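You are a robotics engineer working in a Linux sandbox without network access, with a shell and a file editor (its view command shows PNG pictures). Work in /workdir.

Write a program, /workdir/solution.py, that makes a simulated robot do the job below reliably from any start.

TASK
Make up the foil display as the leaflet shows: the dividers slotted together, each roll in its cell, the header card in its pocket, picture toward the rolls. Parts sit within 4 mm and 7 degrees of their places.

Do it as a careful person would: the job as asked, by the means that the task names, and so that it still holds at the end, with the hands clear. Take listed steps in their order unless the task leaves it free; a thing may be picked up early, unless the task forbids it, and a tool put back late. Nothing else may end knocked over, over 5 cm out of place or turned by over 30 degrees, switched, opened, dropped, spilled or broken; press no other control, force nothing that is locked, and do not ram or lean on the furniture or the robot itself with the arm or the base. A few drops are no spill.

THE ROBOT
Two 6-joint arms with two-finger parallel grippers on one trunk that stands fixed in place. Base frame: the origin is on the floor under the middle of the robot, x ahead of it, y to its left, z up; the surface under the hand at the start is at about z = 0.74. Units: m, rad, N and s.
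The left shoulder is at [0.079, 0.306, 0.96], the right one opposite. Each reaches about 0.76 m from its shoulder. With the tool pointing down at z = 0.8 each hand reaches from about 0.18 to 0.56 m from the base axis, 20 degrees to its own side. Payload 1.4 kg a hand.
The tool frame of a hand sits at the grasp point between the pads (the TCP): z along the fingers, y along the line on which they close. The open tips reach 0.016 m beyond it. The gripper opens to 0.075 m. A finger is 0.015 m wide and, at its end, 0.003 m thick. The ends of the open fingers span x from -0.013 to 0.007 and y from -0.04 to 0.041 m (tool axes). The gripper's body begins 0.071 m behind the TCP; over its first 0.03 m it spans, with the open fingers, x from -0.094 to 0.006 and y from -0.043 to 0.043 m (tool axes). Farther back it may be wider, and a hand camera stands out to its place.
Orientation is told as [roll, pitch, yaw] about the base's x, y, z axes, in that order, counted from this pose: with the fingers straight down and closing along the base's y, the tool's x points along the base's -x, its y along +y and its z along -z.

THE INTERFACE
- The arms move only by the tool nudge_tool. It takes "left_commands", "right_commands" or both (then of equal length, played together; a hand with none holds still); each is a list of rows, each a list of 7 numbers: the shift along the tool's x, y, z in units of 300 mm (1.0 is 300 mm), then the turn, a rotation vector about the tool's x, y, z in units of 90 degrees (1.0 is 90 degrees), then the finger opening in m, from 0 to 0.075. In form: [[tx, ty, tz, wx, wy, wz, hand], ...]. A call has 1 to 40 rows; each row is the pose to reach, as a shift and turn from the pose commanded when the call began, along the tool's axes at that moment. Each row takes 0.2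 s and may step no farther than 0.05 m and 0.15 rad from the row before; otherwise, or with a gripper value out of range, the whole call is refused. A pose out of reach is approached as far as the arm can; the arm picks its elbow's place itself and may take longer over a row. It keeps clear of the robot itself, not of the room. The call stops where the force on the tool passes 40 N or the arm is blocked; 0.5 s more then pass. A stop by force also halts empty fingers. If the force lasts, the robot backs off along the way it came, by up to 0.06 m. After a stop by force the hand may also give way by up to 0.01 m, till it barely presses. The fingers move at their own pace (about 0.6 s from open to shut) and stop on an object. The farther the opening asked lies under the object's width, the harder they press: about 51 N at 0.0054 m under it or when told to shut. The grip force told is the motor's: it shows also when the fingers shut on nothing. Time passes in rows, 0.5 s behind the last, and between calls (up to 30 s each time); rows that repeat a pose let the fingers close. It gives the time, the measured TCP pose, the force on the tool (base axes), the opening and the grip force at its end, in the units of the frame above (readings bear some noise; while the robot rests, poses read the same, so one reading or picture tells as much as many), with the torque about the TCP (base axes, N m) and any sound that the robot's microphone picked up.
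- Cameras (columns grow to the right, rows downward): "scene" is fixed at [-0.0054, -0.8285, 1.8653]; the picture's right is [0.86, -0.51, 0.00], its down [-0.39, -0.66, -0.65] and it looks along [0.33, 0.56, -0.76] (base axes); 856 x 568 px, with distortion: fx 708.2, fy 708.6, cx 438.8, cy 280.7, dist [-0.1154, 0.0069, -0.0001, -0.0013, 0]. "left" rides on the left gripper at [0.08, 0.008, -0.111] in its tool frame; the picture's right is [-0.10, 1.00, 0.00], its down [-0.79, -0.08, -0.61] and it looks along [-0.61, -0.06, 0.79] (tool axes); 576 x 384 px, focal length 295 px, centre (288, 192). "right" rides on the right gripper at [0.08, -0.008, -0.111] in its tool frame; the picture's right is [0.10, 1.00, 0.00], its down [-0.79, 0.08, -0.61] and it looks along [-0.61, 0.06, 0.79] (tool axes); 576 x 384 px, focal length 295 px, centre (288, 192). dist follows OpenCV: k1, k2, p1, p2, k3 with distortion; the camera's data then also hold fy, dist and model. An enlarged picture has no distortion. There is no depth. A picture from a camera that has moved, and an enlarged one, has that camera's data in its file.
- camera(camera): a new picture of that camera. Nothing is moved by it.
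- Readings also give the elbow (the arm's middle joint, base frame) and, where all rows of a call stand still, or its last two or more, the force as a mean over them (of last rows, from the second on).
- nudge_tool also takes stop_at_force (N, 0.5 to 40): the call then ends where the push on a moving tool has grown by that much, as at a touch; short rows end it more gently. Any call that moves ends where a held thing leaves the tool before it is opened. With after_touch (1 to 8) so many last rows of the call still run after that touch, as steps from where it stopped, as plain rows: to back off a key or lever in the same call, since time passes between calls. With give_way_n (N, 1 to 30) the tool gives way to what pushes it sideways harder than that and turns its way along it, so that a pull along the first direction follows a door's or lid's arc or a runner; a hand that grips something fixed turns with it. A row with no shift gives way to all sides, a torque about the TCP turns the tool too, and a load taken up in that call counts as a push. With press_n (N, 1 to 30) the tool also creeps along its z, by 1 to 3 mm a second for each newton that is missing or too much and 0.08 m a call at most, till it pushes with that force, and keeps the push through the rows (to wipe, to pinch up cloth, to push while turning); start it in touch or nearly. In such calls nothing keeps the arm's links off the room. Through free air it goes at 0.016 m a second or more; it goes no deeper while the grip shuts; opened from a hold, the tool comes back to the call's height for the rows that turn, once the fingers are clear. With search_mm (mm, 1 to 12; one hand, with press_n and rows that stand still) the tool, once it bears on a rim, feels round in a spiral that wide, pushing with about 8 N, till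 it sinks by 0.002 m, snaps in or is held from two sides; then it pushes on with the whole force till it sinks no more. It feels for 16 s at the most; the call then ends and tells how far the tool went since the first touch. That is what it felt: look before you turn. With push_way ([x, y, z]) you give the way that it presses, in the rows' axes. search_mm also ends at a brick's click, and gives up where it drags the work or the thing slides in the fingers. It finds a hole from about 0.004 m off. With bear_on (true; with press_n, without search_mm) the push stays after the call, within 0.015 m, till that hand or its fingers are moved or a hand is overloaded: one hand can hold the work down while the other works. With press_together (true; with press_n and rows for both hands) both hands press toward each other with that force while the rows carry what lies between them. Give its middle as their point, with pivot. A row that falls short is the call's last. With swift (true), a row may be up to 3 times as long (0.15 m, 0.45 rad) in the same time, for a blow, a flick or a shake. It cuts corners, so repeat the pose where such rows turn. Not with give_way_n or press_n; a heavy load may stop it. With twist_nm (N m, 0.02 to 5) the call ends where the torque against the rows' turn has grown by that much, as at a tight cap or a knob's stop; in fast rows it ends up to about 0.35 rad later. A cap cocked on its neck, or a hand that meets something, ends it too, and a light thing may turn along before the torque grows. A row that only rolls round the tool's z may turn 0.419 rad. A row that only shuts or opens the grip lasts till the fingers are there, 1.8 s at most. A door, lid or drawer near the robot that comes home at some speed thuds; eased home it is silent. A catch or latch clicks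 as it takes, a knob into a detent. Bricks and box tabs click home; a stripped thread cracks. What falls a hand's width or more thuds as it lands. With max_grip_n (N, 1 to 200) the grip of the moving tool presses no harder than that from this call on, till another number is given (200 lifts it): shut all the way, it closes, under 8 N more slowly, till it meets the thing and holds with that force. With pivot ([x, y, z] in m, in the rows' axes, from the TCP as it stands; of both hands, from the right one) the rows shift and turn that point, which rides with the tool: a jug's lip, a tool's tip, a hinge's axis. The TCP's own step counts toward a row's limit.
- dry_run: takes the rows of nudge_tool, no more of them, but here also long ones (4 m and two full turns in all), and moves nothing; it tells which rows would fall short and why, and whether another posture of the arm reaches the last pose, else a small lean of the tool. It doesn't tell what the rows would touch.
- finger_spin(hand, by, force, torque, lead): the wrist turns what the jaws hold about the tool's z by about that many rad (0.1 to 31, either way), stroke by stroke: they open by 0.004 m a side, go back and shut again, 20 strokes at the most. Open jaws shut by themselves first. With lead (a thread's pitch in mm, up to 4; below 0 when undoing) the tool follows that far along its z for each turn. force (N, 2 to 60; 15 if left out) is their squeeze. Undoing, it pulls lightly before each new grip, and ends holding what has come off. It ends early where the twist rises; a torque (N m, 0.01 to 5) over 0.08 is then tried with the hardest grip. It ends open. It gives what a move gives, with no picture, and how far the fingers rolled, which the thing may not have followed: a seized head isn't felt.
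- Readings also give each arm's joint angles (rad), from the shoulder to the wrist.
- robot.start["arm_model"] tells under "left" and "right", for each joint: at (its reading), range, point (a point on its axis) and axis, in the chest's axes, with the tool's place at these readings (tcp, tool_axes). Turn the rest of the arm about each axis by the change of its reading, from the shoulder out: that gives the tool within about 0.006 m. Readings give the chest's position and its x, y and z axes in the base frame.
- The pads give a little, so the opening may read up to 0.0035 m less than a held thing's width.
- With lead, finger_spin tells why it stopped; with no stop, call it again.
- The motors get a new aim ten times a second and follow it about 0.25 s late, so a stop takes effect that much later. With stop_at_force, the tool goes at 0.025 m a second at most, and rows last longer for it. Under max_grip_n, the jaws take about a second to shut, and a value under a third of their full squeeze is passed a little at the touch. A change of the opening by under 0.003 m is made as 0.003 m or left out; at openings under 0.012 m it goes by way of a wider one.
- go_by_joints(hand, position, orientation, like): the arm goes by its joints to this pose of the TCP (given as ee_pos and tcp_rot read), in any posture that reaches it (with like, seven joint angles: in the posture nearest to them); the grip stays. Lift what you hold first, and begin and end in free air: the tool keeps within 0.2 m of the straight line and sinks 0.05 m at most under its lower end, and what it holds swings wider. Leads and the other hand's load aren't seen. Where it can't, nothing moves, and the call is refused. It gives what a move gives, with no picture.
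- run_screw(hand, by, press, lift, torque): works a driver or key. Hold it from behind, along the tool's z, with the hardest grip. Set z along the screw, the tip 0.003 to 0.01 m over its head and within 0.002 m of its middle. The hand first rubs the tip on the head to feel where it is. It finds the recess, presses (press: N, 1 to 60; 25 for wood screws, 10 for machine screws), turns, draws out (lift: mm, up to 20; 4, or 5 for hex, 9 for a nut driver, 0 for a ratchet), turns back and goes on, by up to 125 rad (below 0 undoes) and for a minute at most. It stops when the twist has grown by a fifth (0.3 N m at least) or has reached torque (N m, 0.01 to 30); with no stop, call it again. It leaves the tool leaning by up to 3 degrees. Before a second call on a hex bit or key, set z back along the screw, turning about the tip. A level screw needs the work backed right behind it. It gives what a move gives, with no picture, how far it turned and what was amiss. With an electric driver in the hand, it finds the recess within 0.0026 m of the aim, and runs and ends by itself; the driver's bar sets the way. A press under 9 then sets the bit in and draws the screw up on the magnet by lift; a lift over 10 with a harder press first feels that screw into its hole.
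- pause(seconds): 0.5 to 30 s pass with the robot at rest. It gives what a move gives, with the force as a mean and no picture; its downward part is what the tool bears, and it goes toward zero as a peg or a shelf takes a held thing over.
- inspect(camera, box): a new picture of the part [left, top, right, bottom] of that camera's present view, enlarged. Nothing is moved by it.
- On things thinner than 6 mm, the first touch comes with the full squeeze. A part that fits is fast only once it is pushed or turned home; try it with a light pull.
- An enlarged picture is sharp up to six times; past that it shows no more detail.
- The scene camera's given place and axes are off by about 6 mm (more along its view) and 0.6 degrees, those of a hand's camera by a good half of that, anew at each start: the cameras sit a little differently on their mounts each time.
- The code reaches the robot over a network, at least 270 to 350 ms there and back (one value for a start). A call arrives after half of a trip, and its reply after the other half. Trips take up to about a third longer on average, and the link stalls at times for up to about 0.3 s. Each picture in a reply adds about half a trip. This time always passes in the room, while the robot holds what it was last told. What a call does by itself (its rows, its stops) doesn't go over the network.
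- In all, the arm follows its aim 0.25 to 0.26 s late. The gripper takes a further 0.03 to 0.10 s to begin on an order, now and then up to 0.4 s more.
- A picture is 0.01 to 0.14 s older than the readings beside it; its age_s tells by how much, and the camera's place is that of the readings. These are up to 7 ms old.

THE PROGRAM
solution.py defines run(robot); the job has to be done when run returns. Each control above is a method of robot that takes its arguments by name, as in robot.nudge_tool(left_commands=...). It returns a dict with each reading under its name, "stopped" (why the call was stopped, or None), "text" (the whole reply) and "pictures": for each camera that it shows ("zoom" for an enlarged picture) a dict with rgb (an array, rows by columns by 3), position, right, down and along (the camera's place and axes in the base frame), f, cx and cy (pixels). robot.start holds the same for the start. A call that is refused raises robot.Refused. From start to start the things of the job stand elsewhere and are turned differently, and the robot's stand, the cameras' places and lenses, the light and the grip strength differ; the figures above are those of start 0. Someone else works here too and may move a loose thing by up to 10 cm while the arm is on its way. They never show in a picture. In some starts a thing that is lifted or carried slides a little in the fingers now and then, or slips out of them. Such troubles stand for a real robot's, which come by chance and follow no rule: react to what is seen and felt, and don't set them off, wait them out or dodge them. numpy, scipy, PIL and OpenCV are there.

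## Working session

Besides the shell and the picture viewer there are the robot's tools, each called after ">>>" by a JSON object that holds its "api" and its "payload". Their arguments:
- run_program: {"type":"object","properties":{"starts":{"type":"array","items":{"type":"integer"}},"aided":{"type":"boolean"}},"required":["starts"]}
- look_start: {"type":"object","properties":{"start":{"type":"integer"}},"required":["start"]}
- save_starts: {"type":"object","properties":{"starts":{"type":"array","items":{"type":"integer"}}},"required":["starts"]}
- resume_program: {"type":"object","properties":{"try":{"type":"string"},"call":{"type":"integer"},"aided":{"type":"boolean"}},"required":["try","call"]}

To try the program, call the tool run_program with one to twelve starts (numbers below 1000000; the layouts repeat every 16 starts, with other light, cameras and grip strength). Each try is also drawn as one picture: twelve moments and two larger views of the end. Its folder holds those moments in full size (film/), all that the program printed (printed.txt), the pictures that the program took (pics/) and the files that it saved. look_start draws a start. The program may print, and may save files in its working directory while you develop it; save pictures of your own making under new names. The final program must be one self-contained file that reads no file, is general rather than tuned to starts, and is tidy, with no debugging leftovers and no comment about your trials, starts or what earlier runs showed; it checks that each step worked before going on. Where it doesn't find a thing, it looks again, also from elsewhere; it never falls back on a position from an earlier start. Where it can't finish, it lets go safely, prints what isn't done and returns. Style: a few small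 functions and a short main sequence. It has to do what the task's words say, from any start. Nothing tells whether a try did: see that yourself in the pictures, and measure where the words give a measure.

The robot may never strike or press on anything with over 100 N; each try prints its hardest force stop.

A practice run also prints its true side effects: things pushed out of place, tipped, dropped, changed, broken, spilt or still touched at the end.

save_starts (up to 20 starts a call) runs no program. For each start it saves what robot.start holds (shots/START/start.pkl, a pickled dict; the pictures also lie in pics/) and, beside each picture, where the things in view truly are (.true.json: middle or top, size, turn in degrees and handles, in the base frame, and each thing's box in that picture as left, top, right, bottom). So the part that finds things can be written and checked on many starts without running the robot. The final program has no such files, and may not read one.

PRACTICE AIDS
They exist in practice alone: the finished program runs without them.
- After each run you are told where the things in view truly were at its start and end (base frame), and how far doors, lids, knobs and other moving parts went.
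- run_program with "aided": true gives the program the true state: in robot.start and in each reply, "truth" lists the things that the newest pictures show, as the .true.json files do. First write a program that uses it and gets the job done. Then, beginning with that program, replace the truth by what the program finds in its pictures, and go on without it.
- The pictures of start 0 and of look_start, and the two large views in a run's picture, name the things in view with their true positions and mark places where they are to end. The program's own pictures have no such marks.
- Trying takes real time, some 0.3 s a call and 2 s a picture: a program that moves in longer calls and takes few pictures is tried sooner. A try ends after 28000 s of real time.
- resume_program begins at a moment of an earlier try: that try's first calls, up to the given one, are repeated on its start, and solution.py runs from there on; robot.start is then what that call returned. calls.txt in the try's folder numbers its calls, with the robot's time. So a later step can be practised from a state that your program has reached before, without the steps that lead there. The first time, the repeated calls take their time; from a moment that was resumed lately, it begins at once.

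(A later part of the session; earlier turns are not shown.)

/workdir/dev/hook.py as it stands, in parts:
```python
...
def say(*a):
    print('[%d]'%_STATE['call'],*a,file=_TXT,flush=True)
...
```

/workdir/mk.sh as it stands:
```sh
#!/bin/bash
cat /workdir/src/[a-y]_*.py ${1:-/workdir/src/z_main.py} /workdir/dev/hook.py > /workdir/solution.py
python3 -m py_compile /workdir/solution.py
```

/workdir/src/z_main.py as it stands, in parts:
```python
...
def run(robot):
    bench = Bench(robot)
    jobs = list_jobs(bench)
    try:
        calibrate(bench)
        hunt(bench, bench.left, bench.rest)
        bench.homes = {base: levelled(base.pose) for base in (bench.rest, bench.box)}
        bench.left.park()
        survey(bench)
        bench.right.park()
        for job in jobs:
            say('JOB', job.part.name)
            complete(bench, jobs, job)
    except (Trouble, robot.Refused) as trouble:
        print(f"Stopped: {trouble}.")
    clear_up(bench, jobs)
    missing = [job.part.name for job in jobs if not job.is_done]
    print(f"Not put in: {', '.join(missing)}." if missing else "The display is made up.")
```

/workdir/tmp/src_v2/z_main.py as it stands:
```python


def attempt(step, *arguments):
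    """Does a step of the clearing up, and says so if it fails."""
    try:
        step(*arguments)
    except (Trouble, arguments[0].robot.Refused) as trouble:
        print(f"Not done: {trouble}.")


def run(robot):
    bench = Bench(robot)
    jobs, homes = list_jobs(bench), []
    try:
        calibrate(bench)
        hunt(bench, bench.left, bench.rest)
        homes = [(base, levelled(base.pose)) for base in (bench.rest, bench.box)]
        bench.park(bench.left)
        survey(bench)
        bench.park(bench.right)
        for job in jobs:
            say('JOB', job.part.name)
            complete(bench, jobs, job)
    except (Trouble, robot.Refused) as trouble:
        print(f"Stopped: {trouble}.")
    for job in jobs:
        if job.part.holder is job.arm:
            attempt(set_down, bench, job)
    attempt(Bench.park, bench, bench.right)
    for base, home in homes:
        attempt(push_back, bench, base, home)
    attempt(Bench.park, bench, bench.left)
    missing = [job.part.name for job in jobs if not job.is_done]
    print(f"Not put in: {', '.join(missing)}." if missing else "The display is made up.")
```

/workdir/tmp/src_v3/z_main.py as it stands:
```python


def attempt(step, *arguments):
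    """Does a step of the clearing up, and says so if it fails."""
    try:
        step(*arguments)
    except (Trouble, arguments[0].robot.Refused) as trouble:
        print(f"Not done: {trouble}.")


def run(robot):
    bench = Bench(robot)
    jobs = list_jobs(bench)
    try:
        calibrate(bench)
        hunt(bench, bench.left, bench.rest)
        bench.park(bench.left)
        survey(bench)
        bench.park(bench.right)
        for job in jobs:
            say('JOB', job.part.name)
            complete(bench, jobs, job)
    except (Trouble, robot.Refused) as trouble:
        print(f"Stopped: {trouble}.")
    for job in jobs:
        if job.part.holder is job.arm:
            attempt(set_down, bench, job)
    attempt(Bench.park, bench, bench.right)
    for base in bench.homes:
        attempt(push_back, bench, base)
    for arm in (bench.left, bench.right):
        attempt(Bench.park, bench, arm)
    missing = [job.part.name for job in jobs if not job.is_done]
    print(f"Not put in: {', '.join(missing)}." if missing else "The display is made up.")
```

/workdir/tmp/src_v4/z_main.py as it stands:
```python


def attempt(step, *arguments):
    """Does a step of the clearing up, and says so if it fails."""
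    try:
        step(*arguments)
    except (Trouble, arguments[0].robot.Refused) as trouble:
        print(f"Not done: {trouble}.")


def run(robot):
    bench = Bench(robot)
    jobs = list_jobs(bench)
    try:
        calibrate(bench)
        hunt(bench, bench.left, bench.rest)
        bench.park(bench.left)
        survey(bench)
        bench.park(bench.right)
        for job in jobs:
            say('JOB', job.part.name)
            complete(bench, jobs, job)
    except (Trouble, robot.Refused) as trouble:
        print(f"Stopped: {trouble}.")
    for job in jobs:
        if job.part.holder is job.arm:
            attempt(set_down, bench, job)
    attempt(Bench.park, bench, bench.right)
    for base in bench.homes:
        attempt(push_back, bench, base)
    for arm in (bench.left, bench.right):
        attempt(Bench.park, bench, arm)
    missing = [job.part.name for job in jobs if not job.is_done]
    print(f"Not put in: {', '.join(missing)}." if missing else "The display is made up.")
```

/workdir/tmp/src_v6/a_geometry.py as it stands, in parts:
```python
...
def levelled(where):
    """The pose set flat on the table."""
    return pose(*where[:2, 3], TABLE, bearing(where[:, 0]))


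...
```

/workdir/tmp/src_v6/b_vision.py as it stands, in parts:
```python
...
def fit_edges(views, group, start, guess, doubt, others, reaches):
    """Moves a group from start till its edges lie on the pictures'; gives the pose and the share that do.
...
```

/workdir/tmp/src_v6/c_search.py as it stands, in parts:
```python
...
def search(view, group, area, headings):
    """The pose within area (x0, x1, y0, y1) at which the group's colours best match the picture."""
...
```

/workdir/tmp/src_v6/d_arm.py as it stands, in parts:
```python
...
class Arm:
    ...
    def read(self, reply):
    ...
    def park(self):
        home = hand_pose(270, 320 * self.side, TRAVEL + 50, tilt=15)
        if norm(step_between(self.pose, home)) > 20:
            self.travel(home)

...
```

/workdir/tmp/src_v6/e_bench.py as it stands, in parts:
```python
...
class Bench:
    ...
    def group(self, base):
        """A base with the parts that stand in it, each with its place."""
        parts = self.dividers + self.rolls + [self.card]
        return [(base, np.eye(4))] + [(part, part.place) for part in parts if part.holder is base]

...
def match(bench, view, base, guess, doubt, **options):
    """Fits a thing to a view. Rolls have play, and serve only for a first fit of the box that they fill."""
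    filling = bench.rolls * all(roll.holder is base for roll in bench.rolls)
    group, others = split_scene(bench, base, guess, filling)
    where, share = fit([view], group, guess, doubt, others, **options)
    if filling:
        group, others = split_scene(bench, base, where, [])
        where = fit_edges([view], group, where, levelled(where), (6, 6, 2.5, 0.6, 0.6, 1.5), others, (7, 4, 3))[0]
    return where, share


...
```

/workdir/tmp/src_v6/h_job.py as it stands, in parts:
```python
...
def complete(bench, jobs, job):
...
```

```bash
cd /workdir && python3 - <<'E'
def sub(f,a,b):
    s=open(f).read(); assert s.count(a)==1,(f,a,s.count(a)); open(f,'w').write(s.replace(a,b))
sub('src/e_bench.py','''        where = fit_edges([view], group, where, levelled(where), (6, 6, 2.5, 0.6, 0.6, 1.5), others, (7, 4, 3))[0]
''','''        where, own = fit_edges([view], group, where, levelled(where), (6, 6, 2.5, 0.6, 0.6, 1.5), others, (7, 4, 3))
        share = (share + own) / 2
''')
E
tmp/lg.sh 044_start30 560 655 330; grep -l "leant" runs/*/log.txt; grep -h "leant" runs/*/log.txt | sed 's/.*\(the [a-z]* [a-z]* leant[^]]*\).*/\1/' | sort | uniq -c; sed -n 600,620p runs/044_start30/calls.txt | cut -c1-150
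```

```text
[562] lead green roll 43 [-0. -0.1 -0.6 0.2 0.3 0.3] grip [-6.6 0.3 -2.3 0. 0.7 0. ] F 0.8
[565] fit green roll [245, 246] q 0.69 moved [-0.1 0.1 0.2 0.1 0.2 -0.1] 0.3s
[565] lead green roll 30 [0.3 -0.2 -1.3 0.1 0.1 0.4] grip [-6.6 0.3 -2.4 -0.1 1. 0. ] F 0.5
[568] lead green roll 21 [3.2 0. 1.9 -0.4 -0.4 0. ] grip [-7.1 0.2 -2.3 -0.1 0.9 0. ] F 3.2
[572] seat green roll 0.85 [-1. -1.1 0.1 1.2 -1. 0. ]
[572] JOB black roll
[578] grasped black roll w 36.1 [1.1 -0.7 1.5 0.1 -0. -0.3]
[587] lead black roll 73 [-7.3 2. 4.8 0.5 0.1 -0.2] grip [-0.9 0.2 1.3 -0.1 -0.1 0. ] F 0.8
[590] lead black roll 73 [-0.2 1.7 -0. 0.4 -0.2 -0.3] grip [-0.8 0.3 1.3 -0.1 -0.3 0. ] F 0.0
[593] lead black roll 43 [2.1 0.3 1.4 0.4 -0.3 -0.4] grip [-0.9 0.3 1.5 -0. -0.5 0. ] F 1.1
[596] lead black roll 43 [0.2 -1.5 0.2 -0.1 0.1 -0.5] grip [-1. 0.3 1.6 -0.1 -0.5 0. ] F 0.2
[599] lead black roll 43 [-0.6 -1.3 -0.9 -0.2 0.2 0.1] grip [-1. 0.3 1.5 -0. -0.3 0. ] F 0.2
[602] lead black roll 43 [0.5 -0. 0.7 -0.3 0.3 0.1] grip [-1.1 0.2 1.4 -0.2 -0.2 0. ] F 0.2
[605] fit black roll [264, 265] q 0.57 moved [0.2 -0. -0.1 -0. -0.3 0. ] 0.3s
[605] fit black roll [264, 265] q 0.62 moved [0.2 0.2 -0.1 -0.8 -0.5 0.3] 1.3s
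[605] lead black roll 30 [0.3 -0.4 -1.7 -0.3 -0.4 0.1] grip [-1. 0.2 1.5 -0.1 -0.5 0. ] F 0.4
[608] lead black roll 21 [0.6 0.5 1.9 0.5 -0.8 0.1] grip [-1. 1.1 1.7 0.7 -0.9 0.1] F 0.6
[612] seat black roll 0.76 [0.2 -0.7 0.2 0.9 -0.3 -0. ]
[612] JOB header card
[613] TEXT None ['left hand out of reach, approached as far as the arm can: row 7 (row 7: the arm would meet the other arm; short by 0.006 m and 0.017 rad)', 'the right forearm leant on something, up to 7 N']
[613] mv l 17 to [531.7 217. 952.2] miss [-149.9 1.4 27.1] dj [0.5 -36.1 45.2 -14.8 -11.9 35.6] span 493 F [-5.4 3.2 2.6] w 54.9 j [15.6 44.9 48. 82.9 91. -99.9]
[614] TEXT None ['the right forearm leant on something, up to 6 N']
[615] mv l 11 to [531.7 217. 952.2] miss [17.5 -0.6 9.5] dj [-0.3 2.2 -5.7 0.2 1.2 0.5] span 493 F [-1. 1.2 0.6] w 54.6 j [15.6 44.9 48. 82.9 91. -99.9]
[616] mv l 4 to [531.7 217. 940.2] miss [14.2 1.2 5.5] dj [-0.3 2.7 -5.7 1.3 1.2 0.4] span 488 F [2.9 -2.2 1.1] w 54.6 j [15.6 44.2 52. 79.6 91. -99.9]
[618] mv l 10 to [521.2 217.7 916.4] miss [15.5 3.8 5.7] dj [-0.2 2. -4.3 0.3 2.4 0.9] span 476 F [3.3 -2.1 0.4] w 54.6 j [15.3 42.9 59.3 75.6 89.5 -101. ]
[619] mv l 18 to [520.1 215. 851. ] miss [18.5 5. 8.6] dj [-0.5 1.6 -4.3 0.4 2.4 0.5] span 453 F [-4. 1.3 0.2] w 54.6 j [15.2 44.6 71.1 62.4 88.3 -101.5]
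[620] mv l 2 to [520.1 215. 851. ] miss [16.7 5.2 7.8] dj [-0.6 1.7 -4.4 0.9 2. 0.4] span 453 F [-0.3 -0.6 1.3] w 2.2 j [15.2 44.6 71.1 62.4 88.3 -101.5]
[620] grasped header card w 2.2 [1.9 0.2 -2.4 0.1 -0.5 0.1]
[621] mv l 6 to [520.1 215. 876. ] miss [18.9 4.5 3.2] dj [-0.6 2.2 -4.1 -0.3 1.9 0.4] span 461 F [-0.4 -0.2 -1.4] w 2.2 j [15.2 43.5 67.2 67.4 88.3 -101.5]
[628] mv l 14 to [446.1 109.8 926. ] miss [17.2 3. 1.4] dj [-0.7 1.8 -3.2 -0.3 1.9 -1. ] span 479 F [0.3 -1.4 0. ] w 2.2 j [32.7 43. 57.6 77.2 92.7 -51.3]
[629] mv l 22 to [428.9 106.7 910.4] miss [18.5 5.9 -1.7] dj [-0.8 1.9 -2.6 -0.6 2.8 -0.9] span 467 F [4.2 -1.5 0.3] w 2.2 j [33.5 41.4 64. 74.2 90.8 -50.3]
[630] fit box [271] q 0.66 moved [7. -3. 4.7 -0. -0.1 -0. ] 3.3s
[632] fit box [272] q 0.62 moved [4.9 3.6 -1. 0.7 0.7 0.2] 3.2s
[632] lead header card 55 [-0.6 -3.2 -3.8 0.3 0.3 -0. ] grip [3.8 -4.9 -1.3 0.1 -0.6 -0.2] F -0.3
[633] mv l 18 to [422.1 106.8 906.1] miss [19. 5.4 -1.2] dj [-0.9 2.1 -3. -0.3 2.6 -0.9] span 460 F [2. -1.6 0. ] w 2.2 j [34. 39.8 67.6 72.2 90.5 -49.8]
[634] fit box [273] q 0.63 moved [0.5 -0.3 1.2 0.6 0.2 -0.1] 3.1s
[636] fit box [274] q 0.66 moved [0.5 -2. 3.1 0. -0.3 -0.1] 3.3s
[636] lead header card 47 [0.9 1.5 0.6 -0.1 -0. 0.1] grip [4.5 -5.4 -1.1 -0. -0.5 -0.2] F -0.7
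[637] mv l 19 to [426.8 108.3 888.4] miss [16.9 2.9 -1.3] dj [-1. 2.1 -3.1 -0.2 2. -0.5] span 455 F [2.8 -3.3 2.4] w 2.2 j [33.6 40.8 69.9 68.6 90.8 -50.3]
[638] fit box [275] q 0.65 moved [-1.5 -1.4 2.6 -0. -0.3 -0.1] 5.4s
[640] fit box [276] q 0.62 moved [-0.3 -0.2 0.4 0.5 0.3 0.1] 3.5s
[640] lead header card 30 [1.8 -1.3 -0.1 -0.3 -0.2 0.3] grip [3.8 -5.9 -1.1 -0.1 -0.5 -0.1] F 0.4
[641] mv l 15 to [427.1 110.3 879. ] miss [16.4 3.3 -2.4] dj [-0.7 2.3 -3. -0.2 2.7 0.1] span 446 F [2.6 -1.4 -0.5] w 2.2 j [32.7 39.2 74.3 64.3 89.2 -51.6]
[642] fit box [277] q 0.62 moved [-0.4 -0.2 0.1 0.5 0.4 0.1] 4.4s
[644] fit box [278] q 0.65 moved [-0.2 -1.3 3. 0.1 -0.3 -0.2] 5.1s
[644] lead header card 20 [-1.7 -0.6 -1. -0. 0.7 0.1] grip [4.1 -6.4 -1. -0.3 -0.6 -0.2] F -1.2
[645] mv l 15 to [427.1 113. 858.9] miss [16.8 4.1 -0.6] dj [-0.8 2.1 -3.1 0.1 2.6 -0.1] span 434 F [2. -1.2 1. ] w 2.2 j [31.9 38.8 79.3 58.8 87.8 -52.6]
[646] fit box [279] q 0.67 moved [-1.7 -1.4 2.3 -0.1 -0.3 0. ] 4.0s
[648] fit box [280] q 0.62 moved [1.5 0.1 0.8 0.5 0.3 -0.1] 4.0s
[648] lead header card -1 [-0.9 0.3 1.6 -0. 0. -0.1] grip [4. -6.3 -1.3 -0.3 -0.5 -0.3] F 0.2
[649] mv l 2 to [427.1 113. 858.9] miss [17.9 4.6 -0.5] dj [-1. 2. -3. -0.2 2.4 -0.4] span 434 F [-1.4 0.8 -0.8] w 14.3 j [31.9 38.8 79.3 58.8 87.8 -52.6]
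[650] mv l 10 to [427.1 113. 923.9] miss [18.7 4.2 -2.1] dj [-0.8 1.9 -2.4 -1.1 2.4 -0.3] span 460 F [-0.5 0.4 -2. ] w 14.3 j [31.9 36.7 67.9 72.3 87.8 -52.6]
[651] fit box [281] q 0.60 moved [-0.1 0.4 0.2 0.6 0.4 0.1] 3.9s
[653] fit box [282] q 0.66 moved [-0.3 -0.4 2.9 0. -0.3 -0. ] 3.6s
[653] seat header card 0.90 [-0.7 0.4 0.9 0. -0.1 -0.1]
[655] mv l 20 to [316.8 268.3 1029. ] miss [13.3 -1.7 -2.3] dj [0.7 -0.1 0.9 -3.9 1.3 -0.1] span 378 F [1.3 0.3 2.1] w 75.0 j [7.4 -8.4 99.5 69.9 90.7 6.7]
runs/037_start25/log.txt
runs/038_start25/log.txt
runs/044_start30/log.txt
      1 the left forearm leant on something, up to 4 N'
      1 the left wrist leant on something, up to 5 N'
      1 the right forearm leant on something, up to 6 N'
      1 the right forearm leant on something, up to 7 N'
600 1244.5 s nudge_tool
601 1244.9 s inspect
602 1245.5 s inspect
603 1249.4 s nudge_tool
604 1249.7 s inspect
605 1250.3 s inspect
606 1254.3 s nudge_tool
607 1254.6 s inspect
608 1255.3 s inspect
609 1257.3 s nudge_tool
610 1259.4 s nudge_tool
611 1259.7 s inspect
612 1260.3 s inspect
613 1263.0 s nudge_tool
614 1265.2 s nudge_tool
615 1268.3 s nudge_tool
616 1269.9 s nudge_tool
617 1270.2 s camera
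618 1273.3 s nudge_tool
619 1277.8 s nudge_tool
620 1281.5 s nudge_tool
```

```bash
cd /workdir && for f in runs/0{39,40,41,42,43,44}_*/log.txt; do n=$(grep -c "other arm" $f); m=$(grep -c "robot's body" $f); o=$(grep -c "out of reach" $f); echo -n "$(basename $(dirname $f)):$n/$m/$o "; done; echo; grep -h "TEXT" runs/04[2-4]_*/log.txt | grep -v "left the tool" | cut -c1-220; grep -B3 "leant" runs/03[78]_start25/log.txt | cut -c1-260
```

```text
039_start25:2/0/2 039_start28:0/0/0 039_start29:0/0/0 039_start30:0/0/0 039_start31:0/5/5 039_start32:0/0/0 040_start30:0/50/52 040_start31:0/0/0 040_start33:0/0/0 040_start34:0/0/0 040_start36:0/6/6 040_start38:0/0/0 040_start41:16/0/16 040_start43:0/0/0 041_start0:0/0/0 042_start30:0/0/0 042_start31:0/0/0 042_start33:0/0/0 042_start36:3/0/3 042_start38:0/0/0 042_start42:0/0/0 043_start30:0/0/0 043_start31:0/0/0 043_start33:0/2/2 043_start38:0/0/0 043_start42:0/0/1 044_start30:1/0/1 044_start35:0/0/0 044_start37:0/0/0 044_start39:0/0/0 044_start42:0/0/0 044_start57:0/0/0 
[460] TEXT None ['right hand out of reach, approached as far as the arm can: row 12 (row 12: the arm would meet the other arm; short by 0.004 m and 0.0 rad)']
[476] TEXT None ['right hand out of reach, approached as far as the arm can: row 3 (row 3: the arm would meet the other arm; short by 0.008 m and 0.0 rad)']
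[479] TEXT None ['right hand out of reach, approached as far as the arm can: row 1 (row 1: the arm would meet the other arm; short by 0.022 m and 0.0 rad)']
[463] TEXT None ["left hand out of reach, approached as far as the arm can: row 4 (row 4: the arm would meet the robot's body; short by 0.005 m and 0.0 rad)"]
[465] TEXT None ["left hand out of reach, approached as far as the arm can: row 4 (row 4: the arm would meet the robot's body; short by 0.004 m and 0.0 rad)"]
[635] TEXT None ['right hand out of reach, approached as far as the arm can: row 4 (row 4: joint 4 at its end (1 is at the shoulder); short by 0.009 m and 0.017 rad)']
[613] TEXT None ['left hand out of reach, approached as far as the arm can: row 7 (row 7: the arm would meet the other arm; short by 0.006 m and 0.017 rad)', 'the right forearm leant on something, up to 7 N']
[614] TEXT None ['the right forearm leant on something, up to 6 N']
runs/037_start25/log.txt-[762] fit box [324] q 0.80 moved [-1.8  0.4 -1.   0.1 -0.4 -0.4] 1.7s
runs/037_start25/log.txt-[762] fit box [324] q 0.48 moved [ -3.7  -0.6 -18.9  -0.1  -1.3   0.2] 1.7s
runs/037_start25/log.txt-[762] push box [ 82.7 -30.4   0.5  -0.2   0.4 -20.9]
runs/037_start25/log.txt:[768] TEXT None ['the left forearm leant on something, up to 4 N']
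--
runs/038_start25/log.txt-[141] fit box [47] q 0.92 moved [ 2.4  0.4 -3.4 -0.2 -0.7 -1.4] 0.2s
runs/038_start25/log.txt-[141] fit box [47] q 0.51 moved [ 4.6  1.7 -3.8 -0.7  0.2 -1.4] 1.7s
runs/038_start25/log.txt-[141] push box [ 82.3 -23.8   2.3   0.1   0.7 -19.9]
runs/038_start25/log.txt:[147] TEXT None ['the left wrist leant on something, up to 5 N']
```

```bash
cd /workdir && python3 - <<'E'
import glob,re,collections
seen=collections.OrderedDict()
for f in sorted(glob.glob('runs/*/log.txt')):
    job='';s=f.split('/')[1]
    for l in open(f):
        m=re.search(r'JOB (.*)',l)
        if m: job=m.group(1)
        if 'TROUBLE' in l and re.search('slipped|not in the hand|not where it was',l): seen.setdefault(s.split('start')[-1],[]).append((s[:3],job[:9],l.split('TROUBLE')[1].strip()[:22]))
for k,v in seen.items(): print(k,v[:7])
E
python3 - <<'E'
def sub(f,a,b):
    s=open(f).read(); assert s.count(a)==1,(f,a,s.count(a)); open(f,'w').write(s.replace(a,b))
sub('/workdir/src/z_main.py','''        bench.right.park()
        for job in jobs:
            say('JOB', job.part.name)
            complete(bench, jobs, job)
''','''        for arm, own_jobs in itertools.groupby(jobs, lambda job: job.arm):
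            arm.partner.park()
            for job in own_jobs:
                say('JOB', job.part.name)
                complete(bench, jobs, job)
''')
E
```

```text
8 [('024', 'blue roll', 'something slipped from'), ('030', 'black rol', 'the black roll is not '), ('030', 'header ca', 'the box is not where i'), ('030', 'header ca', 'the box is not where i'), ('030', 'header ca', 'the box is not where i'), ('030', 'header ca', 'the box is not where i'), ('030', 'header ca', 'the box is not where i')]
16 [('035', 'divider 1', 'the box is not where i'), ('035', 'header ca', 'the box is not where i'), ('036', 'green rol', 'the green roll is not ')]
17 [('035', 'divider 4', 'the box is not where i'), ('036', 'divider 1', 'the box is not where i')]
19 [('035', 'header ca', 'the rest is not where '), ('035', 'header ca', 'the rest is not where '), ('035', 'header ca', 'the rest is not where '), ('035', 'header ca', 'the rest is not where '), ('035', 'header ca', 'the rest is not where '), ('035', 'header ca', 'the rest is not where '), ('035', 'header ca', 'the rest is not where ')]
21 [('037', 'blue roll', 'something slipped from'), ('038', 'blue roll', 'something slipped from'), ('038', 'green rol', 'something slipped from')]
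24 [('037', 'black rol', 'something slipped from'), ('037', 'black rol', 'the black roll is not ')]
25 [('037', 'orange ro', 'the orange roll is not'), ('037', 'purple ro', 'something slipped from')]
27 [('038', 'purple ro', 'the box is not where i'), ('038', 'purple ro', 'the box is not where i')]
28 [('038', 'divider 1', 'the box is not where i'), ('038', 'pink roll', 'the box is not where i'), ('038', 'pink roll', 'something slipped from'), ('039', 'divider 1', 'the box is not where i')]
30 [('038', 'orange ro', 'the orange roll is not'), ('038', 'orange ro', 'the orange roll is not'), ('038', 'orange ro', 'the orange roll is not'), ('038', 'orange ro', 'the orange roll is not'), ('038', 'orange ro', 'the orange roll is not'), ('039', 'divider 1', 'the box is not where i'), ('039', 'divider 1', 'the box is not where i')]
32 [('039', 'gold roll', 'the gold roll is not w'), ('039', 'orange ro', 'something slipped from')]
33 [('040', 'orange ro', 'something slipped from'), ('040', 'red roll', 'something slipped from'), ('040', 'red roll', 'something slipped from'), ('043', 'purple ro', 'something slipped from')]
38 [('040', 'divider 1', 'the box is not where i')]
43 [('040', 'purple ro', 'the purple roll is not')]
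36 [('042', 'silver ro', 'the silver roll is not')]
42 [('043', 'blue roll', 'the blue roll is not w')]
35 [('044', 'divider 1', 'the box is not where i')]
37 [('044', 'purple ro', 'the purple roll is not')]
39 [('044', 'black rol', 'something slipped from'), ('044', 'black rol', 'the black roll is not ')]
```

```bash
cd /workdir && ./mk.sh && du -sh runs && df -h /workdir | tail -1
```

```text
6.9G	runs
/dev/vda        252G  8.6G   73G  11% /
```

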